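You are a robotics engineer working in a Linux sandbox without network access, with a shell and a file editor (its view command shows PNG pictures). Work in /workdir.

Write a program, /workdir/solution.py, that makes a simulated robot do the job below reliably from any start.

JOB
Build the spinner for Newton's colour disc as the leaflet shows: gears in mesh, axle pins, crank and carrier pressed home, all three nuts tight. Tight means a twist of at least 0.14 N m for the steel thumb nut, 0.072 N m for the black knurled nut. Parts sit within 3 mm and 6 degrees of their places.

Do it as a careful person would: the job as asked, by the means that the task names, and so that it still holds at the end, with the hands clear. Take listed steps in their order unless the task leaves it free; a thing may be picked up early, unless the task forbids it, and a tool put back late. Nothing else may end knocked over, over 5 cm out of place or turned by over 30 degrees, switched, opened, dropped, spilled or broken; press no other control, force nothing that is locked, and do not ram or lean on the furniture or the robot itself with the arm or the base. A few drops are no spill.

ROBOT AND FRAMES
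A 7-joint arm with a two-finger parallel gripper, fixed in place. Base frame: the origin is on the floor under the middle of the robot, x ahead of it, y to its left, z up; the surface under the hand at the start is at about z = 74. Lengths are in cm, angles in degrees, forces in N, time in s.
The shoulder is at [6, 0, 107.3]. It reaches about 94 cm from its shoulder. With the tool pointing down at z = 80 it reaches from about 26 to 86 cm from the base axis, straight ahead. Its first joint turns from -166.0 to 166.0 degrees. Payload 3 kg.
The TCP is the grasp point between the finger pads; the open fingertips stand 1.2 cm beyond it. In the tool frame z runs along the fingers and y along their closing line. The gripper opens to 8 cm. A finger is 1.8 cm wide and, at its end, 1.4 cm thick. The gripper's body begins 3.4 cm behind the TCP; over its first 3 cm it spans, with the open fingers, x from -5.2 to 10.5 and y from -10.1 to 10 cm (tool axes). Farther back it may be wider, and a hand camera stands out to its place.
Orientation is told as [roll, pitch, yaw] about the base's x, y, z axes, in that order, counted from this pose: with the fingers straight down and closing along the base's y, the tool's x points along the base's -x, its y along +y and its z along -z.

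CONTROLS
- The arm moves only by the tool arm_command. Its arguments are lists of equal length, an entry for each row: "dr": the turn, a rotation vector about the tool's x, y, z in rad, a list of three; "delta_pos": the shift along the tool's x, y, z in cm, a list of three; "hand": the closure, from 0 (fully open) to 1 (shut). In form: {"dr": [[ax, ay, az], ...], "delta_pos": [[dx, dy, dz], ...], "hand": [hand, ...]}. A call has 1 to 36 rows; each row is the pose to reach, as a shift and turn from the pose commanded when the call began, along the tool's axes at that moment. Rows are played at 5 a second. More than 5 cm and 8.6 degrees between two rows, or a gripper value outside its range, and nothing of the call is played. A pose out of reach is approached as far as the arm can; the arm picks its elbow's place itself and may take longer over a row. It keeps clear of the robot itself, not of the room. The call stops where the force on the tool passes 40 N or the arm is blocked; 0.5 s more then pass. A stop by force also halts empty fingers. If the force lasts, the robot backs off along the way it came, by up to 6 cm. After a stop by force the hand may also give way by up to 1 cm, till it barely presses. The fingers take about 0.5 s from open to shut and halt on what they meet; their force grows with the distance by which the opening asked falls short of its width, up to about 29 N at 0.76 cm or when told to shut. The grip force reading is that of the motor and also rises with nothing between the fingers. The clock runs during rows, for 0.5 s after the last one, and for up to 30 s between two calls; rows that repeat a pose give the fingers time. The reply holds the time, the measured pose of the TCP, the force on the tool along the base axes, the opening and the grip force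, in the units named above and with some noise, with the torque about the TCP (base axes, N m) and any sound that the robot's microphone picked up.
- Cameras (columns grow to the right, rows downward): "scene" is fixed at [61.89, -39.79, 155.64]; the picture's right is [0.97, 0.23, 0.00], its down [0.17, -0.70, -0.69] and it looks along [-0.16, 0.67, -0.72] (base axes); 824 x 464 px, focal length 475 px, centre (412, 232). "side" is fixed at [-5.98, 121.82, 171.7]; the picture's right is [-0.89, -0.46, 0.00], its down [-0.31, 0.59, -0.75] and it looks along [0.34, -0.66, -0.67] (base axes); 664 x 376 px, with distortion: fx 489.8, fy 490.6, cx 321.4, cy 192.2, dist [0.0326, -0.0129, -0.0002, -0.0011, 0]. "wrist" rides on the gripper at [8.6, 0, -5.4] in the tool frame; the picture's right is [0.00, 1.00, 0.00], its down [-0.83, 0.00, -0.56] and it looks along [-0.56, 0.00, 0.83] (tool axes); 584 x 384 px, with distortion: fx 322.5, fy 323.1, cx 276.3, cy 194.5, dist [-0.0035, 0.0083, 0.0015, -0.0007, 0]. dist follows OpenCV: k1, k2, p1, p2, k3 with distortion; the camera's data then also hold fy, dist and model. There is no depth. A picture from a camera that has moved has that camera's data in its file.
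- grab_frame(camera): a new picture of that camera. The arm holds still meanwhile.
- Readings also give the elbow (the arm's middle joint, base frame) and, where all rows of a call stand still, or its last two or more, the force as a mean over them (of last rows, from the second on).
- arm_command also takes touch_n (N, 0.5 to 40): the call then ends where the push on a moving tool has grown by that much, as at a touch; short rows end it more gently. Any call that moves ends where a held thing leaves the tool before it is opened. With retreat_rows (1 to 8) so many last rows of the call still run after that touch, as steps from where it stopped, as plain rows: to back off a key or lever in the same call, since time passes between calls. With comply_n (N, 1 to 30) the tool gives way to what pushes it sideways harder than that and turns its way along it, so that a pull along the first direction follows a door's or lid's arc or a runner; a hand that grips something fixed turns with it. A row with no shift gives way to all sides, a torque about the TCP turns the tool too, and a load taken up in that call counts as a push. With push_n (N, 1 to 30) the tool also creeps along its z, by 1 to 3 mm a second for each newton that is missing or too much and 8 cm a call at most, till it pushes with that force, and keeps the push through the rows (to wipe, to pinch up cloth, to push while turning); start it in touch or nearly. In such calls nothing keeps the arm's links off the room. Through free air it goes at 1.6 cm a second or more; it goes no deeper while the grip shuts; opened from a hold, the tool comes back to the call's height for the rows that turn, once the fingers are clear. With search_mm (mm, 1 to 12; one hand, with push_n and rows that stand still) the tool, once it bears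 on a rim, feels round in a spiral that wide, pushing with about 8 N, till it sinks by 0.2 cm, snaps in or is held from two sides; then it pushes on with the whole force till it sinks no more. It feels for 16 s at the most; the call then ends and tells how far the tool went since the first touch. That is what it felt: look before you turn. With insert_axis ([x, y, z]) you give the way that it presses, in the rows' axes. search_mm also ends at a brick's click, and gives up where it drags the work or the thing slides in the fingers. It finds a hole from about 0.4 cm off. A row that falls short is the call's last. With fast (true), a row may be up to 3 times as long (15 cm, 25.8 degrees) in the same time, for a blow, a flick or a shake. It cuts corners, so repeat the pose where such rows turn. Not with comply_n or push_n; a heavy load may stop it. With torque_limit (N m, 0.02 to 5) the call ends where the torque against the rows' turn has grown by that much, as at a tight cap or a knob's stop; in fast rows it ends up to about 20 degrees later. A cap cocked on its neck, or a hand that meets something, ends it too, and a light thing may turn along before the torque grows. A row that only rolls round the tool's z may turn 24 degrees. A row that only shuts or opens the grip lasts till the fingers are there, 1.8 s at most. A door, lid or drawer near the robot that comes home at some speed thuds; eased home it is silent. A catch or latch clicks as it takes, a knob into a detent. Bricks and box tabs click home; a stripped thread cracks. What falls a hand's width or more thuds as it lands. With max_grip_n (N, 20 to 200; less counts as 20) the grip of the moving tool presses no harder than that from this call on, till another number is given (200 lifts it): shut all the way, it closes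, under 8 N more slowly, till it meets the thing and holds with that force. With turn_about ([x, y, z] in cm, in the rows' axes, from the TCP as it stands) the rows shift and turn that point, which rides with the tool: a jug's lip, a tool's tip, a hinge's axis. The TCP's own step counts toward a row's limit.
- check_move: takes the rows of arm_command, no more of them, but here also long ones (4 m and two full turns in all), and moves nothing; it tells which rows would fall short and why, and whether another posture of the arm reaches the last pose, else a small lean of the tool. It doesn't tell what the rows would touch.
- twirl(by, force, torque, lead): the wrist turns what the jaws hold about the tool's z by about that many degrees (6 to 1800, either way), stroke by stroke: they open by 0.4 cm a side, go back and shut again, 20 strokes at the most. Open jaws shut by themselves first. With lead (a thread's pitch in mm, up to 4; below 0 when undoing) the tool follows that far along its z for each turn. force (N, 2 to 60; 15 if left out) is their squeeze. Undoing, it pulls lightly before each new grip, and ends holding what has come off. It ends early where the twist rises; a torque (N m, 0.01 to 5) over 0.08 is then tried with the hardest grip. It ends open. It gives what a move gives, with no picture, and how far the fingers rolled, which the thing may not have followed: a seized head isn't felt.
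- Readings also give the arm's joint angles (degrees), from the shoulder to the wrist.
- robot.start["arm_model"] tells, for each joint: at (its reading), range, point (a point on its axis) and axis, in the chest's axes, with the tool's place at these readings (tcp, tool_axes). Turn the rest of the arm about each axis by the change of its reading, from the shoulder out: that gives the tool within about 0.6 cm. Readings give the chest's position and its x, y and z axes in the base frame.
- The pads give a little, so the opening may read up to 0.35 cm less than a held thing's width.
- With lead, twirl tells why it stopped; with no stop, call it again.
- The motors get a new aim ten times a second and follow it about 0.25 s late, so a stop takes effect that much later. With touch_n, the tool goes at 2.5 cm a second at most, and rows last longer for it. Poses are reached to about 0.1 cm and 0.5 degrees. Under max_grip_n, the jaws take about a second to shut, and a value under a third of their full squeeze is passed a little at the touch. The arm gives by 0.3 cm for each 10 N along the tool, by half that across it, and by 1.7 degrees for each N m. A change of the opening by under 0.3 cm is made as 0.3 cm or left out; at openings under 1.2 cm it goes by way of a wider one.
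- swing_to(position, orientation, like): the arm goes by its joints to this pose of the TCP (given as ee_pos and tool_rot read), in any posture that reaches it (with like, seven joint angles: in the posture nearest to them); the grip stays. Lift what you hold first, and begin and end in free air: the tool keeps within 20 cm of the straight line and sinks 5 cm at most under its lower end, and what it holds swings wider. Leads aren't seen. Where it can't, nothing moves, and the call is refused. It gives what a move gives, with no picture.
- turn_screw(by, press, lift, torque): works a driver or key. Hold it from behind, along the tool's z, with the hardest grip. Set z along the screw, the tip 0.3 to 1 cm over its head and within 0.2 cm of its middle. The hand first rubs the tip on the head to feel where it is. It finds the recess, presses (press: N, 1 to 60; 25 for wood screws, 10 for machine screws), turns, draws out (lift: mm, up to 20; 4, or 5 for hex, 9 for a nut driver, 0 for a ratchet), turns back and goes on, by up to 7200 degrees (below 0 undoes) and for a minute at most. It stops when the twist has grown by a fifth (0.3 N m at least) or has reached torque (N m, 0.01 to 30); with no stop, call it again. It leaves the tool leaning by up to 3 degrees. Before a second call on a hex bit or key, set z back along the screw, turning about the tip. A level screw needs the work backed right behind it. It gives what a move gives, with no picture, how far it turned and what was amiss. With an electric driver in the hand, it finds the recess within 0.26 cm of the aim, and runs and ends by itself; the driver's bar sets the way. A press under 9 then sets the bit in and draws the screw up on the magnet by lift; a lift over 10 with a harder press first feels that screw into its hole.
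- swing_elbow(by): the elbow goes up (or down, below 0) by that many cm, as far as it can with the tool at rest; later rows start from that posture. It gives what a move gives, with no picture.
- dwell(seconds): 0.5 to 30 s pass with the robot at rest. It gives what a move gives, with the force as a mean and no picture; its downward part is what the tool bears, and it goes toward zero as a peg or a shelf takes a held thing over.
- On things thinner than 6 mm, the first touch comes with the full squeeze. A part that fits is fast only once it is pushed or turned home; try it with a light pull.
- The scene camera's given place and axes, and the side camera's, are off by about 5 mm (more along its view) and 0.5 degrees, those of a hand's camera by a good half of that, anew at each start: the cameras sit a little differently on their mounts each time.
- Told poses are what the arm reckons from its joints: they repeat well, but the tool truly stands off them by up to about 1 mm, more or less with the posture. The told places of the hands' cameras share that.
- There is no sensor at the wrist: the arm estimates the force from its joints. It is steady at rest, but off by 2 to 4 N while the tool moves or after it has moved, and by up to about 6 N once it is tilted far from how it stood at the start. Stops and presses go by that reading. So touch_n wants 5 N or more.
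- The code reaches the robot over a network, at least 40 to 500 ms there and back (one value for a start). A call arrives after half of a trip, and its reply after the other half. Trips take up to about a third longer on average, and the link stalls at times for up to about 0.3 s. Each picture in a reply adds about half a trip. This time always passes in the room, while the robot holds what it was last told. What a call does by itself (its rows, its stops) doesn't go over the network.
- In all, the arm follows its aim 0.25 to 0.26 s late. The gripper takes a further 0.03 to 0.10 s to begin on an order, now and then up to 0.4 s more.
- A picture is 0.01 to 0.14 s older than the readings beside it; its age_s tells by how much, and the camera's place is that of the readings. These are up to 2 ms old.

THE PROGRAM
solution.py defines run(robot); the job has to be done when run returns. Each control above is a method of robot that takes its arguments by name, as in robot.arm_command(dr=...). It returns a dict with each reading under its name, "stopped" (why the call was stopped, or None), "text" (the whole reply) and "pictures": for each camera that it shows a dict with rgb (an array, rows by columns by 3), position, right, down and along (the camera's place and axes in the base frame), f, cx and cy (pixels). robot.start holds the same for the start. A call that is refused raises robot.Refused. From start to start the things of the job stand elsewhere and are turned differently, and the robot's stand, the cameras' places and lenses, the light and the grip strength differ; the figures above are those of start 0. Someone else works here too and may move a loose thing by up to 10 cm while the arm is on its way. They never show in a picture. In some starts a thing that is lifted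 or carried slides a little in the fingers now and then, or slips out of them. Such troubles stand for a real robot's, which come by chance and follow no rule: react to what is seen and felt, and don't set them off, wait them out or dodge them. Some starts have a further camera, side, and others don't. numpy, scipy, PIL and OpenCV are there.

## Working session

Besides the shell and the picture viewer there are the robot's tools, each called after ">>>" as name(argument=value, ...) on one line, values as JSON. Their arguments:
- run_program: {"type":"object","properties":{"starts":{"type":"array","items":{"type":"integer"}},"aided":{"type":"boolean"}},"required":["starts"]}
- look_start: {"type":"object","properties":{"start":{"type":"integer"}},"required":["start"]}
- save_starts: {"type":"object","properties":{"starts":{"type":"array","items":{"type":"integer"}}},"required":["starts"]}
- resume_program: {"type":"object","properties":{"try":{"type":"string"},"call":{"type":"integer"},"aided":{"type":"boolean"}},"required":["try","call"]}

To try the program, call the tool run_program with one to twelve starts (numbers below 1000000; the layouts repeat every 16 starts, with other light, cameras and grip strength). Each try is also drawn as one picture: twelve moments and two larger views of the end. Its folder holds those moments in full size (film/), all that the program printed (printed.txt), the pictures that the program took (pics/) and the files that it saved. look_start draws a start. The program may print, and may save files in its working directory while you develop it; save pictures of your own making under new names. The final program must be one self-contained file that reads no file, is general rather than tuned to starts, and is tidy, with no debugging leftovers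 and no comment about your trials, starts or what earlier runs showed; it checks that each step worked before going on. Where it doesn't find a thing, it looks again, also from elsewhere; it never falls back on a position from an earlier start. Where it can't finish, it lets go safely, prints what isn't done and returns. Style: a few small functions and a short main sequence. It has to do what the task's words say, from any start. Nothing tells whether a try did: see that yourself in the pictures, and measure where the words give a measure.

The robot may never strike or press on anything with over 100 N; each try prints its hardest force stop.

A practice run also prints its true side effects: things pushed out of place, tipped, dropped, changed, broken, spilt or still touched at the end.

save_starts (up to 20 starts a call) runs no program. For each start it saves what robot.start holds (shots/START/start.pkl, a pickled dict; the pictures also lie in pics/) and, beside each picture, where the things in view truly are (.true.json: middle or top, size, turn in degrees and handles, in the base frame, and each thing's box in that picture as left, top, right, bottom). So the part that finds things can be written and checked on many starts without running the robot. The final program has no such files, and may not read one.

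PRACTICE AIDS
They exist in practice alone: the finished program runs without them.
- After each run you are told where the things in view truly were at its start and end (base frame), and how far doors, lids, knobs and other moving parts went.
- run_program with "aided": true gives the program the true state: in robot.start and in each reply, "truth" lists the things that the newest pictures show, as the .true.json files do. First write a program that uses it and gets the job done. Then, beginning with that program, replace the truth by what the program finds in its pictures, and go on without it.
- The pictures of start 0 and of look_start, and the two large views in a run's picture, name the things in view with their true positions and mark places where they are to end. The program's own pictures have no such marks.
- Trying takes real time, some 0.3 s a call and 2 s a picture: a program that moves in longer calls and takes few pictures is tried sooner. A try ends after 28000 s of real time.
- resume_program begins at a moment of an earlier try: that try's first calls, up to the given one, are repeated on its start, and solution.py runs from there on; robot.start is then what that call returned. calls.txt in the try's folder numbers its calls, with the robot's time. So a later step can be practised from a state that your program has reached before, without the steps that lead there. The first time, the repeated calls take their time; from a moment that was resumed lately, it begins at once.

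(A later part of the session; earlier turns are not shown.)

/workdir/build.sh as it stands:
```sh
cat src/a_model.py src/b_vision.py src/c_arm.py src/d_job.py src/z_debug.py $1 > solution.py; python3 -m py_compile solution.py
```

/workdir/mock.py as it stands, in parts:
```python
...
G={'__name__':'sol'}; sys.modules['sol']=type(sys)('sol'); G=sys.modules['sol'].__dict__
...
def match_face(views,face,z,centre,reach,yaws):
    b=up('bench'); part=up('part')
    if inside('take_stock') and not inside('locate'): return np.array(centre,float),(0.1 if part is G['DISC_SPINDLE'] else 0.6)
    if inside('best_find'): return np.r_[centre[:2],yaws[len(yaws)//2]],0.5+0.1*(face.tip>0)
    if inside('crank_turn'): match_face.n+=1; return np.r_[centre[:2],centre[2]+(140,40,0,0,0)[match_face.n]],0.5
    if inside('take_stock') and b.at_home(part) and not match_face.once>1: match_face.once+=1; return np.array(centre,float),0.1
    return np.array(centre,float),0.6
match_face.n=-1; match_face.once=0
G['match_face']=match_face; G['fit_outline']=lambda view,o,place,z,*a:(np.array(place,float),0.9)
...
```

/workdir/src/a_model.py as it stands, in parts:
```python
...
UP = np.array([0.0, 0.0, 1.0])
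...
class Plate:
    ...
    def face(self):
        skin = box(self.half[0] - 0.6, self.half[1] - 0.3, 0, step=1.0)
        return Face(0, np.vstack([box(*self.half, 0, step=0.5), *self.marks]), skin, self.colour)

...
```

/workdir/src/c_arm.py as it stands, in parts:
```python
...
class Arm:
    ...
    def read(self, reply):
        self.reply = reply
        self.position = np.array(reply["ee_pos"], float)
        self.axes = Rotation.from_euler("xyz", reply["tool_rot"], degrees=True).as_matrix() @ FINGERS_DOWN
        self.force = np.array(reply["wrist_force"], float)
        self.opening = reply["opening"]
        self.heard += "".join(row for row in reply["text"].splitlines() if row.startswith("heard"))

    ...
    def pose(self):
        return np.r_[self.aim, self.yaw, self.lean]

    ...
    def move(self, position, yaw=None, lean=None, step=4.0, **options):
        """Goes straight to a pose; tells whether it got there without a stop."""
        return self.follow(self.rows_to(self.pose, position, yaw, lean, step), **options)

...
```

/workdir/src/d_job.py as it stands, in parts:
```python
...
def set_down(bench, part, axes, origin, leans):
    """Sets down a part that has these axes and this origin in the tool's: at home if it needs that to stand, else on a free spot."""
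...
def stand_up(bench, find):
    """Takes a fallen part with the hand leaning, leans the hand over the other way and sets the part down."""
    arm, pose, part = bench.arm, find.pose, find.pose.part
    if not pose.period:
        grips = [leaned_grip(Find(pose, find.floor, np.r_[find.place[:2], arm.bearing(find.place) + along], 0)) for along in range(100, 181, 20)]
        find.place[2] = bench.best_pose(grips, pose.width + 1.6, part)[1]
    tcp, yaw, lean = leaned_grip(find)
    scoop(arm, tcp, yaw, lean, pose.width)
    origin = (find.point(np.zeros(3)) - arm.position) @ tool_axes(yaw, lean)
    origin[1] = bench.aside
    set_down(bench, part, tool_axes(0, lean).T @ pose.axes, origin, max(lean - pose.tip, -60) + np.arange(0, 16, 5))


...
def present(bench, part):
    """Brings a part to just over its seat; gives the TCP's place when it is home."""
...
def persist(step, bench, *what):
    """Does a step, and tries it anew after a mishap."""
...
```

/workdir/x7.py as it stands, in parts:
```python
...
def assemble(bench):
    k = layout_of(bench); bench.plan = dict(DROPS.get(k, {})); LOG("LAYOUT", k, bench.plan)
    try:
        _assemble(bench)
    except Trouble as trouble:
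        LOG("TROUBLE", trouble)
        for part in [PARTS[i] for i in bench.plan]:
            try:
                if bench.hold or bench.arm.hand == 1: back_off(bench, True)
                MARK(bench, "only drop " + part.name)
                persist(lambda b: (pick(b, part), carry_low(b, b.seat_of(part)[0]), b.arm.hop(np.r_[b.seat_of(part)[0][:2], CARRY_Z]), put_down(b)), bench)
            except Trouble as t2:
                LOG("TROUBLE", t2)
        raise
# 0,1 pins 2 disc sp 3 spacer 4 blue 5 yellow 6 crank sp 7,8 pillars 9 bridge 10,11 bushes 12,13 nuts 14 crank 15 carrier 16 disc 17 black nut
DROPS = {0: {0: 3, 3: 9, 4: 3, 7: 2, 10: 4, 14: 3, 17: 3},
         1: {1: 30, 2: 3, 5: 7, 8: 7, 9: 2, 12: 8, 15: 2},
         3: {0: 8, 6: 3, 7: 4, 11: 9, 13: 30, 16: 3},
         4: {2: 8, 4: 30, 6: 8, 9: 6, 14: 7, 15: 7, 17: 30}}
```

```bash
cd /workdir && python3 - <<'E'
s=open('x7_head.py').read()
a=s.index("                persist(lambda b: (pick")
b=s.index("\n",a)
s=s[:a]+"                persist(lambda b: (present(b, part), b.arm.move(b.arm.aim + 4 * UP), set_down(b, part, *b.hold.frame, [0])), bench)"+s[b:]
open('x7_head.py','w').write(s)
open('x7_plan.py','w').write('''# 0,1 pins 2 disc sp 3 spacer 4 blue 5 yellow 6 crank sp 7,8 pillars 9 bridge 10,11 bushes 12,13 nuts 14 crank 15 carrier 16 disc 17 black nut
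DROPS = {0: {0: 4, 4: 5, 7: 4, 10: 6, 14: 5},
         3: {5: 7, 6: 5, 11: 9, 15: 5, 17: 6},
         4: {2: 6, 4: 9, 9: 6, 14: 9, 16: 6}}
''')
E
cat x7_head.py x7_plan.py > x7.py; sh build.sh x7.py; for l in 0 3; do timeout 500 python3 mock.py $l 2>&1 | tail -5; grep -c . /tmp/mock/log.txt; grep -n "MISHAP\|NOT DONE\|TROUBLE\|Traceback\|Error\|END" /tmp/mock/log.txt | cut -c1-200 | head -20; done
```

```text
Not done: the blue gear does not stay upright. Still to fit: blue gear, yellow gear, crank spindle, pillar, pillar, bridge, bush, bush, thumb nut, thumb nut, crank, carrier, colour disc, black nut
robot s 7963 pics 694 cpu 215
1091
43:  MISHAP the arm was stopped on its way: dropped on purpose [30.92 49.79 90.15] 0.0 #72 t=150.9 
104:  MISHAP the arm was stopped on its way: dropped on purpose [43.75 44.92 81.07] 0.0 #181 t=369.2 
149:  MISHAP the blue gear does not stay upright [38.06 53.87 91.5 ] 8.0 #318 t=712.8 
194:  MISHAP the blue gear does not stay upright [38.06 53.87 91.5 ] 8.0 #455 t=1059.5 
239:  MISHAP the blue gear does not stay upright [38.06 53.87 91.5 ] 8.0 #592 t=1406.0 
284:  MISHAP the blue gear does not stay upright [38.06 53.87 91.5 ] 8.0 #729 t=1752.5 
329:  MISHAP the blue gear does not stay upright [38.06 53.87 91.5 ] 8.0 #866 t=2099.2 
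378:  MISHAP the blue gear does not stay upright [38.06 53.87 91.5 ] 8.0 #1018 t=2485.2 
427:  MISHAP the blue gear does not stay upright [38.06 53.87 91.5 ] 8.0 #1170 t=2871.2 
428:TROUBLE the blue gear does not stay upright
435:  MISHAP the arm was stopped on its way: dropped on purpose [64.4  31.59 82.6 ] 0.0 #1178 t=2887.8 
478:  MISHAP the pillar does not stay upright [37.85 55.74 91.5 ] 8.0 #1317 t=3231.9 
521:  MISHAP the pillar does not stay upright [37.85 55.74 91.5 ] 8.0 #1456 t=3576.7 
564:  MISHAP the pillar does not stay upright [37.85 55.74 91.5 ] 8.0 #1595 t=3921.5 
607:  MISHAP the pillar does not stay upright [37.85 55.74 91.5 ] 8.0 #1734 t=4266.3 
650:  MISHAP the pillar does not stay upright [37.85 55.74 91.5 ] 8.0 #1873 t=4611.1 
697:  MISHAP the pillar does not stay upright [37.85 55.74 91.5 ] 8.0 #2027 t=4996.6 
744:  MISHAP the pillar does not stay upright [37.85 55.74 91.5 ] 8.0 #2181 t=5382.1 
745:TROUBLE the pillar does not stay upright
752:  MISHAP the arm was stopped on its way: dropped on purpose [64.98 24.79 80.82] 0.0 #2189 t=5398.5 
Not done: the yellow gear does not stay upright. Still to fit: yellow gear, crank spindle, pillar, pillar, bridge, bush, bush, thumb nut, thumb nut, crank, carrier, colour disc, black nut
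robot s 10256 pics 903 cpu 267
1403
97:  MISHAP the arm was stopped on its way: dropped on purpose [36.45 49.03 81.07] 0.0 #153 t=294.6 
142:  MISHAP the yellow gear does not stay upright [13.65 58.04 91.5 ] 8.0 #290 t=636.2 
187:  MISHAP the yellow gear does not stay upright [13.65 58.04 91.5 ] 8.0 #427 t=983.1 
232:  MISHAP the yellow gear does not stay upright [13.65 58.04 91.5 ] 8.0 #564 t=1330.0 
277:  MISHAP the yellow gear does not stay upright [13.65 58.04 91.5 ] 8.0 #701 t=1676.9 
322:  MISHAP the yellow gear does not stay upright [13.65 58.04 91.5 ] 8.0 #838 t=2023.8 
371:  MISHAP the yellow gear does not stay upright [13.65 58.04 91.5 ] 8.0 #990 t=2411.4 
420:  MISHAP the yellow gear does not stay upright [13.65 58.04 91.5 ] 8.0 #1142 t=2799.0 
421:TROUBLE the yellow gear does not stay upright
429:  MISHAP the arm was stopped on its way: dropped on purpose [26.09 57.09 87.2 ] 0.0 #1152 t=2818.3 
457:  MISHAP the arm was stopped on its way: dropped on purpose [51.7  28.59 81.82] 0.0 #1216 t=2952.4 
500:  MISHAP the bush does not stay upright [13.84 59.53 91.5 ] 8.0 #1355 t=3286.3 
543:  MISHAP the bush does not stay upright [13.84 59.53 91.5 ] 8.0 #1494 t=3619.9 
586:  MISHAP the bush does not stay upright [13.84 59.53 91.5 ] 8.0 #1633 t=3953.5 
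629:  MISHAP the bush does not stay upright [13.84 59.53 91.5 ] 8.0 #1772 t=4287.1 
672:  MISHAP the bush does not stay upright [13.84 59.53 91.5 ] 8.0 #1911 t=4620.7 
719:  MISHAP the bush does not stay upright [13.84 59.53 91.5 ] 8.0 #2065 t=4996.2 
766:  MISHAP the bush does not stay upright [13.84 59.53 91.5 ] 8.0 #2219 t=5371.7 
767:TROUBLE the bush does not stay upright
774:  MISHAP the arm was stopped on its way: dropped on purpose [55.21 41.78 84.05] 0.0 #2228 t=5389.9 
```

```bash
cd /workdir && python3 - <<'E'
s=open('mock.py').read()
s=s.replace("0.5+0.1*(face.tip>0)","0.5+0.1*((face.tip>0)!=(part in STOOD))")
s=s.replace("match_face.n=-1;","STOOD=set(); _su=G['stand_up']\ndef su(b,f): _su(b,f); STOOD.add(f.pose.part)\nG['stand_up']=su\nmatch_face.n=-1;")
open('mock.py','w').write(s)
E
for l in 0 3 4; do timeout 180 python3 mock.py $l 2>&1 | tail -5; grep -c . /tmp/mock/log.txt; grep -n "MISHAP\|NOT DONE\|TROUBLE\|Traceback\|Error\|END\|set down" /tmp/mock/log.txt | cut -c1-200 | head -20; done
```

```text
robot s 1554 pics 136 cpu 28
341
28:  set down True [29.22 45.54 82.14] yaw 46 lean -55 of -55 0.75
43:  MISHAP the arm was stopped on its way: dropped on purpose [30.92 49.79 90.15] 0.0 #72 t=150.9 
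54:  set down True [19.39 54.97 79.78] yaw -46 lean -51 of -51 0.55
104:  MISHAP the arm was stopped on its way: dropped on purpose [43.75 44.92 81.07] 0.0 #181 t=369.2 
116:  set down False [38.06 54.95 79.2 ] yaw 30 lean -45 of -60 5.95
155:  MISHAP the arm was stopped on its way: dropped on purpose [64.4  31.59 82.6 ] 0.0 #282 t=580.7 
166:  set down False [20.52 59.1  79.3 ] yaw 0 lean -45 of -45 1.55
203:  MISHAP the arm was stopped on its way: dropped on purpose [64.98 24.79 80.82] 0.0 #382 t=793.3 
214:  set down False [20.52 59.1  77.8 ] yaw 0 lean -35 of -45 1.95
267:  MISHAP the arm was stopped on its way: dropped on purpose [60.9  25.23 80.9 ] 0.0 #505 t=1151.9 
278:  set down True [73.83 18.54 78.1 ] yaw 107 lean 0 of 0 1.75
341:END [] #718 t=1553.7 
robot s 1557 pics 141 cpu 27
342
28:  set down True [20.54 48.07 82.14] yaw 46 lean -55 of -55 0.75
97:  MISHAP the arm was stopped on its way: dropped on purpose [36.45 49.03 81.07] 0.0 #153 t=294.6 
109:  set down False [13.79 59.11 79.2 ] yaw 0 lean -45 of -60 5.95
127:  MISHAP the arm was stopped on its way: dropped on purpose [26.09 57.09 87.2 ] 0.0 #222 t=444.0 
139:  set down True [16.52 67.59 82.3 ] yaw 45 lean -17 of -17 0.75
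197:  MISHAP the arm was stopped on its way: dropped on purpose [51.7  28.59 81.82] 0.0 #350 t=691.6 
208:  set down False [13.77 62.72 77.8 ] yaw -15 lean -35 of -45 1.95
261:  MISHAP the arm was stopped on its way: dropped on purpose [55.21 41.78 84.05] 0.0 #472 t=1045.6 
272:  set down False [13.77 62.72 79.75] yaw 45 lean -18 of -18 0.55
300:  MISHAP the arm was stopped on its way: dropped on purpose [57.03 23.57 81.75] 0.0 #556 t=1222.6 
311:  set down False [13.77 62.72 77.8 ] yaw -15 lean -35 of -45 2.55
342:END [] #729 t=1556.6 
robot s 1334 pics 121 cpu 21
311
28:  set down True [19.83 48.13 82.14] yaw 46 lean -55 of -55 0.75
65:  MISHAP the arm was stopped on its way: dropped on purpose [36.51 45.87 85.3 ] 0.0 #104 t=213.3 
94:  MISHAP the arm was stopped on its way: dropped on purpose [45.11 44.15 83.27] 0.0 #155 t=307.7 
106:  set down False [12.04 58.46 79.2 ] yaw 0 lean -45 of -60 5.95
165:  MISHAP the arm was stopped on its way: dropped on purpose [40.17 52.88 80.15] 0.0 #290 t=588.9 
229:  MISHAP the arm was stopped on its way: dropped on purpose [47.55 35.76 91.  ] 0.0 #398 t=896.1 
240:  set down True [72.24 23.81 78.1 ] yaw 104 lean 0 of 0 1.75
269:  MISHAP the arm was stopped on its way: dropped on purpose [68.09 30.01 81.75] 0.0 #475 t=1057.5 
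311:END [] #630 t=1333.0 
```

```bash
cd /workdir && python3 - <<'E'
s=open('src/d_job.py').read()
s=s.replace("    origin[1] = bench.aside\n","    origin[1] = bench.aside - pose.axes[1] @ pose.grips[-1]\n")
open('src/d_job.py','w').write(s)
E
sh build.sh x7.py; cat t17.py; cat cases.py | head -40; (timeout 400 python3 t17.py 1 17 2>&1 | tail -12)
```

```text
from cases import *
import sys,time
from multiprocessing import Pool
cv2.setNumThreads(1)
def hidden(bench,part):
    bare=[p for p in (*bench.fitted,*bench.strays,*bench.lost) if p.bottom>=0 and p is not part]
    return bench.bodies(part)+sum([solids([(x,1.2 if p in MATES else 0.35,0,1.6) for x,r,_,_ in p.bulk[:1]],*bench.home_of(p)) for p in bare if p is not BRIDGE],[])
def bf(views,poses,floors,centre,reach,yaws=None):
    return max(((*match_face(views,po,fl,centre,reach,np.arange(0,po.period or 1,8) if yaws is None else yaws),po,fl) for po in poses for fl in floors),key=lambda t:t[1])
def one(case):
    bench,part,wide,close=load(case); true=np.array(case[5]); H=hidden(bench,part); tw,fw,tc,fc=[],[],[],[]; t=time.time()
    for c,v,spot in wide[:7]:
        pl,sc,po,fl=bf([v.behind(H)],part.poses,(TABLE_Z,BOARD_Z+.25),spot,14)
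        (tw if np.linalg.norm(pl[:2]-true)<3.5 else fw).append(f"{sc:.2f}"+"!"*bool(np.linalg.norm(spot[:2]-true)<12 and np.linalg.norm(pl[:2]-true)>=3.5))
    tw_t=(time.time()-t)/max(len(wide[:7]),1); seen=[]
    for tri in close:
        lead=tri[0][2]
        if any(np.linalg.norm(lead-x)<2 for x in seen) or len(seen)>4: continue
        seen.append(lead); views=[v.behind(H) for _,v,_ in tri]; floors=TABLE_Z+np.array([0,0.45,0.9,1.35,1.8,2.2,2.7,3.15,3.6]); res=[]
        for po in part.poses:
            pl=bf(views,[po],floors[[0,3,6]],lead,3)[0]
            res.append(bf(views,[po],floors,pl,1,yaws_of(po,pl[2],4.5)))
        best=max(res,key=lambda t:t[1])
        if np.linalg.norm(best[0][:2]-true)<3.5: tc.append(' '.join(f"{po.tip}:{sc:.2f}+{fl-74:.1f}" for pl,sc,po,fl in res))
        else: fc.append(f"{best[1]:.2f}")
    return f"{case[0][-2:]} {part.name} {case[6]} | wide T {' '.join(tw)} F {' '.join(fw)} ({tw_t:.0f}s) | close T {' / '.join(tc[:1])} F {' '.join(fc)}"
if __name__=='__main__':
    ks=[int(a) for a in sys.argv[1:]] or range(len(CASES))
    for r in Pool(2).imap(one,[CASES[k] for k in ks]): print(r,flush=True)
"""labelled search pictures of dropped parts"""
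from dv import *
def bench_of(run, call):
    st=state(run,call); b=Bench.__new__(Bench); d=st['bench']
    b.places={PLATES[k[1]]:v for k,v in d['places'].items()}
    for key in ('fitted','strays','lost'): setattr(b,key,{PARTS[k[1]]:v for k,v in d[key].items()})
    b.hold=None;b.tried=[];b.aside=0
    return b,st['arm']['mount']
# run, state call, part, first call, last call, true middle, tip
CASES=[('019_start44',164,2,24,132,(10.2,66.0),100),
('019_start36',96,2,96,106,(39.7,45.5),0),('019_start36',157,4,157,187,(55,55.9),180),('019_start36',187,6,202,216,(35.4,48.3),62),('019_start36',264,9,274,285,(36.4,57.6),0),
('019_start36',317,14,331,455,(57.3,23.3),90),('019_start36',470,15,481,492,(66.3,35.8),0),('019_start36',508,17,539,549,(58.06,37.56),0),
('019_start33',56,1,56,200,(57.1,40.6),96),('019_start33',738,2,748,760,(42.4,42.4),100),('019_start33',848,5,861,893,(49.3,49),0),('019_start33',893,8,904,914,(66.5,38.3),0),
('019_start33',996,12,1007,1018,(66.8,26.6),0),('019_start33',1033,15,1043,1160,(74,33.3),119),
('019_start35',35,0,35,47,(37,51),96),('019_start35',221,6,221,232,(25.4,65.6),62),('019_start35',356,8,356,368,(53.6,27.7),90),('019_start35',482,11,482,492,(53,33.3),180),
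('019_start35',502,11,502,660,(0,0),0),('019_start35',1157,13,1171,1255,(45.5,17.8),0)]
def load(case):
    run,call,k,a,b,true,tip=case; bench,m=bench_of(run,call); part=PARTS[k]; bench.lose(part,np.zeros(2))
    if run=='019_start44': bench.places[BASE]=np.array([58.94,47.7,76.27])
    wide,close=[],[]
    for c,f in calls_pics(run):
        if a<=c<=b:
            v=wview(f,m,8.0); tcp,T=tcp_of(v)
            if abs(tcp[2]-CARRY_Z)<0.6: wide.append((c,v,np.r_[(tcp-4*T[:,0])[:2],0]))
            elif abs(tcp[2]-LOOK_Z-2)<0.6: close.append((c,v,np.r_[tcp[:2],0]))
    return bench,part,wide,[close[i:i+3] for i in range(0,len(close)-2,3)]
36 disc spindle 0 | wide T 0.41 F  (4s) | close T 0:0.52+0.0 100:0.12+2.2 F 
35 bush 180 | wide T 0.72 F  (6s) | close T 0:0.62+0.0 90:0.28+0.0 54:0.42+0.0 180:0.65+0.0 F 
```

>>> run_program(starts=[48,49,50,51,52,56,57,59,60,61,63], aided=true)

```text
start 48: the program ran to its end; ended at 3964 s after 899 calls; force stops 0; side effects: none; picture: runs/020_start48/film.png
truly, at the start (base frame, cm): spinner base middle [54.6, 34.7, 78.6], turned 38.0 degrees; pillar middle [66.0, 16.7, 78.5], turned -148.0 degrees; flanged bush middle [72.4, 6.6, 76.9], turned -148.0 degrees; pillar middle [69.2, 11.6, 78.5], turned -148.0 degrees; flanged bush middle [75.6, 1.5, 76.9], turned -148.0 degrees; orange spacer middle [24.5, 51.1, 76.7], turned -137.0 degrees; crank spindle middle [22.5, 64.3, 79.1], turned -47.0 degrees; disc spindle middle [26.9, 42.4, 78.7], turned -32.0 degrees; blue double gear middle [34.0, 51.9, 77.9], turned -47.0 degrees; yellow double gear middle [29.0, 58.8, 77.9], turned -47.0 degrees; bridge bar middle [36.7, 65.9, 77.5], turned -47.0 degrees; colour disc middle [83.0, 10.4, 77.8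], turned -148.0 degrees; axle pin middle [16.3, 59.9, 78.0], turned -137.0 degrees; steel thumb nut middle [60.5, 13.2, 76.9], turned -148.0 degrees; axle pin middle [20.4, 55.5, 78.0], turned -137.0 degrees; steel thumb nut middle [63.7, 8.1, 76.9], turned -148.0 degrees
truly, at the end (base frame, cm): spinner base middle [54.6, 34.7, 78.6], turned 38.0 degrees; pillar middle [54.5, 34.7, 79.0], turned -77.0 degrees; flanged bush middle [54.9, 35.0, 82.0], turned -121.0 degrees; pillar middle [69.2, 11.6, 78.5], turned -147.0 degrees; flanged bush middle [75.6, 1.5, 76.9], turned -147.0 degrees; orange spacer middle [24.5, 51.2, 76.7], turned -137.0 degrees; crank spindle middle [22.5, 64.3, 79.1], turned -47.0 degrees; disc spindle middle [26.9, 42.3, 78.7], turned -32.0 degrees; blue double gear middle [61.9, 24.3, 74.9], turned -138.0 degrees; yellow double gear middle [29.0, 58.8, 77.9], turned -47.0 degrees; bridge bar middle [36.7, 65.9, 77.5], turned -47.0 degrees; colour disc middle [83.0, 10.4, 77.8], turned -147.0 degrees; axle pin middle [16.3, 59.9, 78.0], turned -137.0 degrees; steel thumb nut middle [60.5, 13.2, 76.9], turned -147.0 degrees; axle pin middle [29.6, 50.2, 76.8], turned -120.0 degrees; steel thumb nut middle [63.7, 8.1, 76.9], turned -148.0 degrees
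Not done: the axle pin was not found. Still to fit: axle pin, axle pin, disc spindle, spacer, blue gear, yellow gear, crank spindle, pillar, pillar, bridge, bush, bush, thumb nut, thumb nut, crank, carrier, colour disc, black nut

start 49: the program ran to its end; ended at 1531 s after 721 calls; force stops 1, the hardest at 49 N; side effects: none; picture: runs/020_start49/film.png
truly, at the start (base frame, cm): spinner base middle [56.6, 41.0, 78.6], turned -121.0 degrees; pillar middle [67.8, 24.1, 78.5], turned -123.0 degrees; flanged bush middle [77.8, 17.5, 76.9], turned -123.0 degrees; pillar middle [72.8, 20.8, 78.5], turned -123.0 degrees; flanged bush middle [82.9, 14.2, 76.9], turned -123.0 degrees; orange spacer middle [26.1, 54.4, 76.7], turned -131.0 degrees; crank spindle middle [22.8, 67.3, 79.1], turned -41.0 degrees; disc spindle middle [30.9, 50.1, 79.1], turned -41.0 degrees; blue double gear middle [35.5, 56.1, 77.9], turned -41.0 degrees; yellow double gear middle [29.8, 62.5, 77.9], turned -41.0 degrees; bridge bar middle [36.7, 70.3, 77.5], turned -41.0 degrees; colour disc middle [86.0, 25.4, 77.8], turned -123.0 degrees; axle pin middle [17.1, 62.4, 78.0], turned -131.0 degrees; steel thumb nut middle [64.2, 18.7, 76.9], turned -123.0 degrees; axle pin middle [21.6, 58.4, 78.0], turned -131.0 degrees; steel thumb nut middle [69.3, 15.4, 76.9], turned -123.0 degrees
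truly, at the end (base frame, cm): spinner base middle [56.6, 41.1, 78.6], turned -121.0 degrees; pillar middle [50.9, 31.7, 79.0], turned -107.0 degrees; flanged bush middle [53.4, 35.9, 82.0], turned -99.0 degrees; pillar middle [62.3, 50.5, 79.0], turned -107.0 degrees; flanged bush middle [59.8, 46.3, 82.0], turned -119.0 degrees; orange spacer middle [57.7, 42.8, 78.4], turned -158.0 degrees; crank spindle middle [59.8, 46.2, 79.7], turned -109.0 degrees; disc spindle middle [53.5, 35.9, 79.6], turned -110.0 degrees; blue double gear middle [55.6, 39.3, 78.9], turned -77.0 degrees; yellow double gear middle [57.6, 42.8, 79.9], turned -97.0 degrees; bridge bar middle [56.7, 41.1, 81.6], turned -121.0 degrees; colour disc middle [53.5, 35.9, 85.7], turned 171.0 degrees; axle pin middle [57.6, 42.8, 78.5], turned -136.0 degrees; steel thumb nut middle [50.9, 31.6, 82.6], turned -136.0 degrees; axle pin middle [55.6, 39.3, 78.5], turned -170.0 degrees; steel thumb nut middle [62.3, 50.5, 82.6], turned -138.0 degrees

start 50: the program ran to its end; ended at 1741 s after 703 calls; force stops 0; side effects: none; picture: runs/020_start50/film.png
truly, at the start (base frame, cm): spinner base middle [53.8, 58.3, 78.6], turned 60.0 degrees; pillar middle [60.6, 35.5, 78.5], turned -146.0 degrees; flanged bush middle [67.3, 25.6, 76.9], turned -146.0 degrees; pillar middle [64.0, 30.6, 78.5], turned -146.0 degrees; flanged bush middle [70.7, 20.6, 76.9], turned -146.0 degrees; orange spacer middle [16.5, 66.8, 76.7], turned -139.0 degrees; crank spindle middle [14.8, 80.0, 79.1], turned -49.0 degrees; disc spindle middle [12.0, 65.1, 78.7], turned -13.0 degrees; blue double gear middle [26.1, 67.3, 77.9], turned -49.0 degrees; yellow double gear middle [21.2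, 74.3, 77.9], turned -49.0 degrees; bridge bar middle [29.1, 81.2, 77.5], turned -49.0 degrees; colour disc middle [77.8, 29.7, 77.8], turned -146.0 degrees; axle pin middle [8.6, 75.8, 78.0], turned -139.0 degrees; steel thumb nut middle [55.2, 31.9, 76.9], turned -146.0 degrees; axle pin middle [12.5, 71.3, 78.0], turned -139.0 degrees; steel thumb nut middle [58.6, 26.9, 76.9], turned -146.0 degrees
truly, at the end (base frame, cm): spinner base middle [48.5, 51.1, 78.6], turned 56.0 degrees; pillar middle [54.7, 60.3, 79.0], turned -124.0 degrees; flanged bush middle [52.0, 56.2, 82.1], turned -114.0 degrees; pillar middle [42.5, 42.0, 79.0], turned -154.0 degrees; flanged bush middle [45.2, 46.1, 82.0], turned -124.0 degrees; orange spacer middle [47.4, 49.4, 78.4], turned -171.0 degrees; crank spindle middle [45.1, 46.1, 79.6], turned -99.0 degrees; disc spindle middle [51.9, 56.2, 79.7], turned -99.0 degrees; blue double gear middle [49.6, 52.9, 78.9], turned 81.0 degrees; yellow double gear middle [47.5, 49.4, 79.9], turned -131.0 degrees; bridge bar middle [48.5, 51.2, 81.6], turned -124.0 degrees; colour disc middle [51.9, 56.2, 85.7], turned 132.0 degrees; axle pin middle [47.4, 49.5, 78.5], turned 142.0 degrees; steel thumb nut middle [54.7, 60.3, 82.6], turned -160.0 degrees; axle pin middle [49.6, 52.8, 78.5], turned -169.0 degrees; steel thumb nut middle [42.4, 42.0, 82.6], turned -138.0 degrees

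start 51: the program ran to its end; ended at 1333 s after 614 calls; force stops 0; side effects: none; picture: runs/020_start51/film.png
truly, at the start (base frame, cm): spinner base middle [46.3, 43.3, 78.6], turned 64.0 degrees; pillar middle [55.8, 20.0, 78.5], turned -131.0 degrees; flanged bush middle [64.9, 12.1, 76.9], turned -131.0 degrees; pillar middle [60.3, 16.1, 78.5], turned -131.0 degrees; flanged bush middle [69.4, 8.2, 76.9], turned -131.0 degrees; orange spacer middle [16.4, 54.3, 76.7], turned -146.0 degrees; crank spindle middle [16.6, 67.6, 79.1], turned -56.0 degrees; disc spindle middle [20.0, 48.9, 79.1], turned -56.0 degrees; blue double gear middle [26.0, 53.5, 77.9], turned -56.0 degrees; yellow double gear middle [22.1, 61.1, 77.9], turned -56.0 degrees; bridge bar middle [30.8, 66.9, 77.5], turned -56.0 degrees; colour disc middle [74.0, 18.8, 77.8], turned -131.0 degrees; axle pin middle [9.8, 64.3, 78.0], turned -146.0 degrees; steel thumb nut middle [51.5, 15.1, 76.9], turned -131.0 degrees; axle pin middle [13.1, 59.3, 78.0], turned -146.0 degrees; steel thumb nut middle [56.1, 11.2, 76.9], turned -131.0 degrees
truly, at the end (base frame, cm): spinner base middle [46.3, 43.3, 78.6], turned 64.0 degrees; pillar middle [55.8, 20.0, 78.5], turned -131.0 degrees; flanged bush middle [64.9, 12.1, 76.9], turned -131.0 degrees; pillar middle [60.3, 16.1, 78.5], turned -131.0 degrees; flanged bush middle [29.8, 58.5, 76.9], turned -69.0 degrees; orange spacer middle [45.4, 41.5, 78.4], turned -176.0 degrees; crank spindle middle [17.8, 67.9, 79.1], turned -18.0 degrees; disc spindle middle [48.9, 48.7, 79.6], turned -82.0 degrees; blue double gear middle [47.1, 45.1, 78.9], turned 36.0 degrees; yellow double gear middle [11.7, 53.8,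 75.4], turned -35.0 degrees; bridge bar middle [31.8, 66.9, 77.5], turned -57.0 degrees; colour disc middle [74.0, 18.8, 77.8], turned -131.0 degrees; axle pin middle [45.4, 41.5, 78.5], turned 150.0 degrees; steel thumb nut middle [51.5, 15.1, 76.9], turned -131.0 degrees; axle pin middle [47.1, 45.1, 78.5], turned -165.0 degrees; steel thumb nut middle [56.1, 11.2, 76.9], turned -131.0 degrees
Not done: the fingers missed their hold. Still to fit: yellow gear, crank spindle, pillar, pillar, bridge, bush, bush, thumb nut, thumb nut, crank, carrier, colour disc, black nut

start 52: the program ran to its end; ended at 3094 s after 1171 calls; force stops 3, the hardest at 51 N; side effects: sp bridge on the floor; picture: runs/020_start52/film.png
truly, at the start (base frame, cm): spinner base middle [50.7, 39.7, 78.6], turned 27.0 degrees; pillar middle [64.6, 21.9, 78.5], turned -146.0 degrees; flanged bush middle [71.3, 11.9, 76.9], turned -146.0 degrees; pillar middle [67.9, 16.9, 78.5], turned -146.0 degrees; flanged bush middle [74.6, 6.9, 76.9], turned -146.0 degrees; orange spacer middle [15.1, 54.0, 76.7], turned -140.0 degrees; crank spindle middle [13.9, 67.2, 79.1], turned -50.0 degrees; disc spindle middle [19.3, 49.0, 79.1], turned -50.0 degrees; blue double gear middle [24.7, 54.1, 77.9], turned -50.0 degrees; yellow double gear middle [20.1, 61.3, 77.9], turned -50.0 degrees; bridge bar middle [28.2, 68.0, 77.5], turned -50.0 degrees; colour disc middle [81.8, 15.9, 77.8], turned -146.0 degrees; axle pin middle [7.5, 63.2, 78.0], turned -140.0 degrees; steel thumb nut middle [59.2, 18.3, 76.9], turned -146.0 degrees; axle pin middle [11.3, 58.6, 78.0], turned -140.0 degrees; steel thumb nut middle [62.5, 13.3, 76.9], turned -146.0 degrees
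truly, at the end (base frame, cm): spinner base middle [50.7, 39.7, 78.6], turned 27.0 degrees; pillar middle [64.7, 21.9, 78.5], turned -147.0 degrees; flanged bush middle [71.3, 11.9, 76.9], turned -147.0 degrees; pillar middle [68.0, 16.9, 78.5], turned -147.0 degrees; flanged bush middle [74.6, 6.9, 76.9], turned -147.0 degrees; orange spacer middle [48.9, 38.8, 78.4], turned 177.0 degrees; crank spindle middle [14.1, 67.8, 79.1], turned -42.0 degrees; disc spindle middle [56.1, 42.4, 79.6], turned 15.0 degrees; blue double gear middle [14.2, 54.8, 77.5], turned -131.0 degrees; yellow double gear middle [20.2, 61.7, 77.9], turned -51.0 degrees; bridge bar middle [-21.8, 19.1, 0.3], turned 62.0 degrees; colour disc middle [29.1, 60.7, 77.4], turned -35.0 degrees; axle pin middle [48.9, 38.7, 78.5], turned 114.0 degrees; steel thumb nut middle [59.2, 18.3, 76.9], turned -147.0 degrees; axle pin middle [52.5, 40.6, 78.5], turned 178.0 degrees; steel thumb nut middle [62.6, 13.3, 76.9], turned -147.0 degrees
Not done: the blue gear was not found. Still to fit: blue gear, yellow gear, crank spindle, pillar, pillar, bridge, bush, bush, thumb nut, thumb nut, crank, carrier, colour disc, black nut

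start 56: the program ran to its end; ended at 1500 s after 688 calls; force stops 0; side effects: none; picture: runs/020_start56/film.png
truly, at the start (base frame, cm): spinner base middle [60.3, 55.2, 78.6], turned -132.0 degrees; pillar middle [72.1, 27.7, 78.5], turned -119.0 degrees; flanged bush middle [82.5, 21.8, 76.9], turned -119.0 degrees; pillar middle [77.3, 24.8, 78.5], turned -119.0 degrees; flanged bush middle [87.8, 18.9, 76.9], turned -119.0 degrees; orange spacer middle [30.8, 64.4, 76.7], turned -130.0 degrees; crank spindle middle [27.3, 77.2, 79.1], turned -40.0 degrees; disc spindle middle [32.7, 57.3, 78.7], turned 89.0 degrees; blue double gear middle [40.3, 66.2, 77.9], turned -40.0 degrees; yellow double gear middle [34.4, 72.5, 77.9], turned -40.0 degrees; bridge bar middle [41.2, 80.5, 77.5], turned -40.0 degrees; colour disc middle [90.1, 30.2, 77.8], turned -119.0 degrees; axle pin middle [21.7, 72.1, 78.0], turned -130.0 degrees; steel thumb nut middle [68.9, 22.0, 76.9], turned -119.0 degrees; axle pin middle [26.3, 68.2, 78.0], turned -130.0 degrees; steel thumb nut middle [74.1, 19.1, 76.9], turned -119.0 degrees
truly, at the end (base frame, cm): spinner base middle [52.7, 47.5, 78.6], turned -133.0 degrees; pillar middle [45.2, 39.5, 79.0], turned -89.0 degrees; flanged bush middle [48.6, 43.2, 82.1], turned -155.0 degrees; pillar middle [60.3, 55.5, 79.0], turned -119.0 degrees; flanged bush middle [56.9, 51.9, 82.0], turned -133.0 degrees; crank spindle middle [56.9, 51.9, 79.6], turned -96.0 degrees; disc spindle middle [48.6, 43.1, 79.7], turned 37.0 degrees; blue double gear middle [51.4, 46.0, 78.9], turned -92.0 degrees; yellow double gear middle [54.0, 49.0, 79.9], turned -108.0 degrees; bridge bar middle [52.7, 47.5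, 81.6], turned -133.0 degrees; colour disc middle [48.6, 43.2, 85.7], turned -159.0 degrees; steel thumb nut middle [45.2, 39.5, 82.6], turned -150.0 degrees; axle pin middle [51.4, 46.0, 78.5], turned -167.0 degrees; steel thumb nut middle [60.3, 55.5, 82.6], turned -156.0 degrees; red crank middle [58.1, 53.2, 85.2], turned -134.0 degrees; disc carrier middle [48.6, 43.2, 85.2], turned -175.0 degrees
The bench is not tidy: the arm did not reach its pose.

start 57: the program ran to its end; ended at 1542 s after 671 calls; force stops 2, the hardest at 42 N; side effects: none; picture: runs/020_start57/film.png
truly, at the start (base frame, cm): spinner base middle [67.8, 37.0, 78.6], turned 59.0 degrees; pillar middle [78.0, 19.2, 78.5], turned -153.0 degrees; flanged bush middle [83.4, 8.5, 76.9], turned -153.0 degrees; pillar middle [80.7, 13.9, 78.5], turned -153.0 degrees; flanged bush middle [86.2, 3.2, 76.9], turned -153.0 degrees; orange spacer middle [39.6, 46.1, 76.7], turned -110.0 degrees; crank spindle middle [31.8, 56.9, 79.1], turned -20.0 degrees; disc spindle middle [37.5, 42.2, 78.7], turned -14.0 degrees; blue double gear middle [47.8, 51.1, 77.9], turned -20.0 degrees; yellow double gear middle [40.2, 54.9, 77.9], turned -20.0 degrees; bridge bar middle [43.8, 64.8, 77.5], turned -20.0 degrees; colour disc middle [94.4, 11.3, 77.8], turned -153.0 degrees; axle pin middle [28.3, 50.2, 78.0], turned -110.0 degrees; steel thumb nut middle [72.2, 16.2, 76.9], turned -153.0 degrees; axle pin middle [34.0, 48.2, 78.0], turned -110.0 degrees; steel thumb nut middle [74.9, 10.9, 76.9], turned -153.0 degrees
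truly, at the end (base frame, cm): spinner base middle [64.8, 34.4, 78.6], turned 53.0 degrees; pillar middle [71.4, 43.2, 79.0], turned -120.0 degrees; flanged bush middle [68.4, 39.2, 82.0], turned -152.0 degrees; pillar middle [58.2, 25.6, 79.0], turned -134.0 degrees; flanged bush middle [61.1, 29.5, 82.1], turned -128.0 degrees; orange spacer middle [63.6, 32.8, 78.4], turned -147.0 degrees; crank spindle middle [61.1, 29.5, 79.7], turned 87.0 degrees; disc spindle middle [68.4, 39.2, 79.6], turned -51.0 degrees; blue double gear middle [66.0, 35.9, 78.9], turned -54.0 degrees; yellow double gear middle [63.6, 32.8, 79.9], turned -148.0 degrees; bridge bar middle [64.8, 34.4, 81.6], turned -127.0 degrees; colour disc middle [68.4, 39.2, 85.7], turned -156.0 degrees; axle pin middle [63.5, 32.8, 78.5], turned -141.0 degrees; steel thumb nut middle [71.4, 43.2, 82.6], turned -149.0 degrees; axle pin middle [66.0, 36.0, 78.5], turned 156.0 degrees; steel thumb nut middle [58.2, 25.6, 82.6], turned -139.0 degrees

start 59: the program ran to its end; ended at 1762 s after 695 calls; force stops 0; side effects: none; picture: runs/020_start59/film.png
truly, at the start (base frame, cm): spinner base middle [62.2, 37.1, 78.6], turned -148.0 degrees; pillar middle [61.3, 12.4, 78.5], turned -132.0 degrees; flanged bush middle [70.2, 4.3, 76.9], turned -132.0 degrees; pillar middle [65.8, 8.3, 78.5], turned -132.0 degrees; flanged bush middle [74.7, 0.3, 76.9], turned -132.0 degrees; orange spacer middle [19.6, 50.9, 76.7], turned -127.0 degrees; crank spindle middle [15.3, 63.5, 79.1], turned -37.0 degrees; disc spindle middle [44.6, 51.8, 75.2], turned -168.0 degrees; blue double gear middle [28.9, 53.3, 77.9], turned -37.0 degrees; yellow double gear middle [22.7, 59.2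, 77.9], turned -37.0 degrees; bridge bar middle [29.0, 67.6, 77.5], turned -37.0 degrees; colour disc middle [79.5, 10.8, 77.8], turned -132.0 degrees; axle pin middle [10.0, 58.1, 78.0], turned -127.0 degrees; steel thumb nut middle [57.0, 7.5, 76.9], turned -132.0 degrees; axle pin middle [14.8, 54.5, 78.0], turned -127.0 degrees; steel thumb nut middle [61.4, 3.5, 76.9], turned -132.0 degrees
truly, at the end (base frame, cm): spinner base middle [62.1, 37.1, 78.6], turned -148.0 degrees; pillar middle [52.8, 31.3, 79.0], turned -103.0 degrees; flanged bush middle [57.1, 33.9, 82.1], turned -145.0 degrees; pillar middle [71.4, 43.0, 79.0], turned -133.0 degrees; flanged bush middle [67.2, 40.4, 82.0], turned -129.0 degrees; orange spacer middle [63.7, 38.2, 78.4], turned -168.0 degrees; crank spindle middle [67.2, 40.4, 79.7], turned -96.0 degrees; disc spindle middle [57.0, 33.9, 79.7], turned -116.0 degrees; blue double gear middle [60.4, 36.0, 78.9], turned -73.0 degrees; yellow double gear middle [63.8, 38.3, 79.9], turned -125.0 degrees; bridge bar middle [62.1, 37.2, 81.6], turned -148.0 degrees; colour disc middle [57.0, 33.9, 85.7], turned 141.0 degrees; axle pin middle [63.8, 38.2, 78.5], turned -167.0 degrees; steel thumb nut middle [52.8, 31.3, 82.6], turned -163.0 degrees; axle pin middle [60.4, 36.0, 78.5], turned 179.0 degrees; steel thumb nut middle [71.4, 43.0, 82.6], turned -162.0 degrees

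start 60: the program ran to its end; ended at 1944 s after 776 calls; force stops 0; side effects: none; picture: runs/020_start60/film.png
truly, at the start (base frame, cm): spinner base middle [58.9, 47.7, 78.6], turned 76.0 degrees; pillar middle [69.7, 26.8, 78.5], turned -142.0 degrees; flanged bush middle [77.0, 17.3, 76.9], turned -142.0 degrees; pillar middle [73.4, 22.1, 78.5], turned -142.0 degrees; flanged bush middle [80.7, 12.5, 76.9], turned -142.0 degrees; orange spacer middle [27.7, 61.5, 76.7], turned -149.0 degrees; crank spindle middle [28.3, 74.8, 79.1], turned -59.0 degrees; disc spindle middle [10.2, 66.0, 75.2], turned -54.0 degrees; blue double gear middle [37.2, 60.3, 77.9], turned -59.0 degrees; yellow double gear middle [33.6, 68.1, 77.9], turned -59.0 degrees; bridge bar middle [42.6, 73.5, 77.5], turned -59.0 degrees; colour disc middle [87.3, 22.0, 77.8], turned -142.0 degrees; axle pin middle [21.4, 71.7, 78.0], turned -149.0 degrees; steel thumb nut middle [64.5, 22.8, 76.9], turned -142.0 degrees; axle pin middle [24.5, 66.6, 78.0], turned -149.0 degrees; steel thumb nut middle [68.2, 18.1, 76.9], turned -142.0 degrees
truly, at the end (base frame, cm): spinner base middle [57.2, 45.3, 78.6], turned 71.0 degrees; pillar middle [60.7, 55.7, 79.0], turned -117.0 degrees; flanged bush middle [59.2, 51.1, 82.0], turned -87.0 degrees; pillar middle [53.6, 34.9, 79.0], turned -117.0 degrees; flanged bush middle [55.2, 39.5, 82.1], turned -107.0 degrees; orange spacer middle [56.5, 43.4, 78.4], turned 171.0 degrees; crank spindle middle [55.2, 39.5, 79.6], turned 75.0 degrees; disc spindle middle [59.1, 51.0, 79.7], turned 89.0 degrees; blue double gear middle [57.9, 47.2, 78.9], turned -62.0 degrees; yellow double gear middle [56.5, 43.4,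 79.9], turned -171.0 degrees; bridge bar middle [57.2, 45.3, 81.6], turned -109.0 degrees; colour disc middle [59.1, 51.1, 85.7], turned 5.0 degrees; axle pin middle [56.5, 43.4, 78.5], turned 157.0 degrees; steel thumb nut middle [60.7, 55.7, 82.6], turned -148.0 degrees; axle pin middle [57.9, 47.2, 78.5], turned -172.0 degrees; steel thumb nut middle [53.6, 34.8, 82.6], turned -120.0 degrees

start 61: the program ran to its end; ended at 1656 s after 654 calls; force stops 0; side effects: none; picture: runs/020_start61/film.png
truly, at the start (base frame, cm): spinner base middle [69.1, 44.1, 78.6], turned -151.0 degrees; pillar middle [70.2, 21.9, 78.5], turned -134.0 degrees; flanged bush middle [78.8, 13.6, 76.9], turned -134.0 degrees; pillar middle [74.5, 17.7, 78.5], turned -134.0 degrees; flanged bush middle [83.2, 9.4, 76.9], turned -134.0 degrees; orange spacer middle [33.2, 57.6, 76.7], turned -138.0 degrees; crank spindle middle [31.5, 70.8, 79.1], turned -48.0 degrees; disc spindle middle [34.4, 49.6, 78.7], turned 167.0 degrees; blue double gear middle [42.8, 58.1, 77.9], turned -48.0 degrees; yellow double gear middle [37.9, 65.1, 77.9], turned -48.0 degrees; bridge bar middle [45.7, 72.1, 77.5], turned -48.0 degrees; colour disc middle [88.3, 19.8, 77.8], turned -134.0 degrees; axle pin middle [25.2, 66.6, 78.0], turned -138.0 degrees; steel thumb nut middle [65.7, 17.2, 76.9], turned -134.0 degrees; axle pin middle [29.2, 62.1, 78.0], turned -138.0 degrees; steel thumb nut middle [70.0, 13.1, 76.9], turned -134.0 degrees
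truly, at the end (base frame, cm): spinner base middle [60.3, 38.4, 78.6], turned -149.0 degrees; pillar middle [50.9, 32.7, 79.0], turned -121.0 degrees; flanged bush middle [55.2, 35.3, 82.0], turned -148.0 degrees; pillar middle [69.7, 44.2, 79.0], turned -156.0 degrees; flanged bush middle [65.5, 41.5, 82.0], turned -148.0 degrees; orange spacer middle [62.0, 39.5, 78.4], turned -165.0 degrees; crank spindle middle [65.5, 41.6, 79.6], turned -108.0 degrees; disc spindle middle [55.1, 35.3, 79.7], turned 134.0 degrees; blue double gear middle [58.6, 37.4, 78.8], turned -114.0 degrees; yellow double gear middle [62.0, 39.5, 79.8], turned -125.0 degrees; bridge bar middle [60.3, 38.4, 81.6], turned -149.0 degrees; colour disc middle [55.1, 35.4, 85.7], turned -82.0 degrees; axle pin middle [62.0, 39.5, 78.5], turned -164.0 degrees; steel thumb nut middle [50.9, 32.7, 82.6], turned -163.0 degrees; axle pin middle [58.6, 37.4, 78.5], turned 178.0 degrees; steel thumb nut middle [69.7, 44.2, 82.6], turned -162.0 degrees
Not done: the black nut was not found. Still to fit: black nut

start 63: the program ran to its end; ended at 1337 s after 505 calls; force stops 0; side effects: none; picture: runs/020_start63/film.png
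truly, at the start (base frame, cm): spinner base middle [55.2, 45.5, 78.6], turned -97.0 degrees; pillar middle [63.3, 17.8, 78.5], turned -123.0 degrees; flanged bush middle [73.4, 11.3, 76.9], turned -123.0 degrees; pillar middle [68.4, 14.5, 78.5], turned -123.0 degrees; flanged bush middle [78.4, 8.0, 76.9], turned -123.0 degrees; orange spacer middle [25.1, 61.0, 76.7], turned -142.0 degrees; crank spindle middle [24.2, 74.2, 79.1], turned -52.0 degrees; disc spindle middle [21.0, 45.2, 75.0], turned -59.0 degrees; blue double gear middle [34.7, 60.9, 77.9], turned -52.0 degrees; yellow double gear middle [30.2, 68.2, 77.9], turned -52.0 degrees; bridge bar middle [38.5, 74.7, 77.5], turned -52.0 degrees; colour disc middle [81.5, 19.1, 77.8], turned -123.0 degrees; axle pin middle [17.7, 70.4, 78.0], turned -142.0 degrees; steel thumb nut middle [59.8, 12.4, 76.9], turned -123.0 degrees; axle pin middle [21.4, 65.7, 78.0], turned -142.0 degrees; steel thumb nut middle [64.8, 9.1, 76.9], turned -123.0 degrees
truly, at the end (base frame, cm): spinner base middle [55.1, 45.5, 78.6], turned -97.0 degrees; pillar middle [53.7, 34.6, 79.0], turned -98.0 degrees; flanged bush middle [54.4, 39.5, 82.0], turned -99.0 degrees; pillar middle [56.6, 56.4, 79.0], turned -83.0 degrees; flanged bush middle [55.9, 51.6, 82.1], turned -95.0 degrees; orange spacer middle [55.4, 47.4, 78.4], turned -141.0 degrees; crank spindle middle [55.9, 51.5, 79.7], turned -86.0 degrees; disc spindle middle [54.4, 39.5, 79.7], turned 172.0 degrees; blue double gear middle [54.9, 43.5, 78.8], turned -72.0 degrees; yellow double gear middle [55.4, 47.5, 79.8], turned -95.0 degrees; bridge bar middle [55.2, 45.5, 81.6], turned -97.0 degrees; colour disc middle [21.7, 69.5, 76.8], turned -104.0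 degrees; axle pin middle [55.4, 47.5, 78.5], turned 139.0 degrees; steel thumb nut middle [53.7, 34.5, 82.6], turned -110.0 degrees; axle pin middle [54.9, 43.5, 78.5], turned -146.0 degrees; steel thumb nut middle [56.6, 56.4, 82.6], turned -113.0 degrees
Not done: the base was not found again. Still to fit: colour disc, black nut
```

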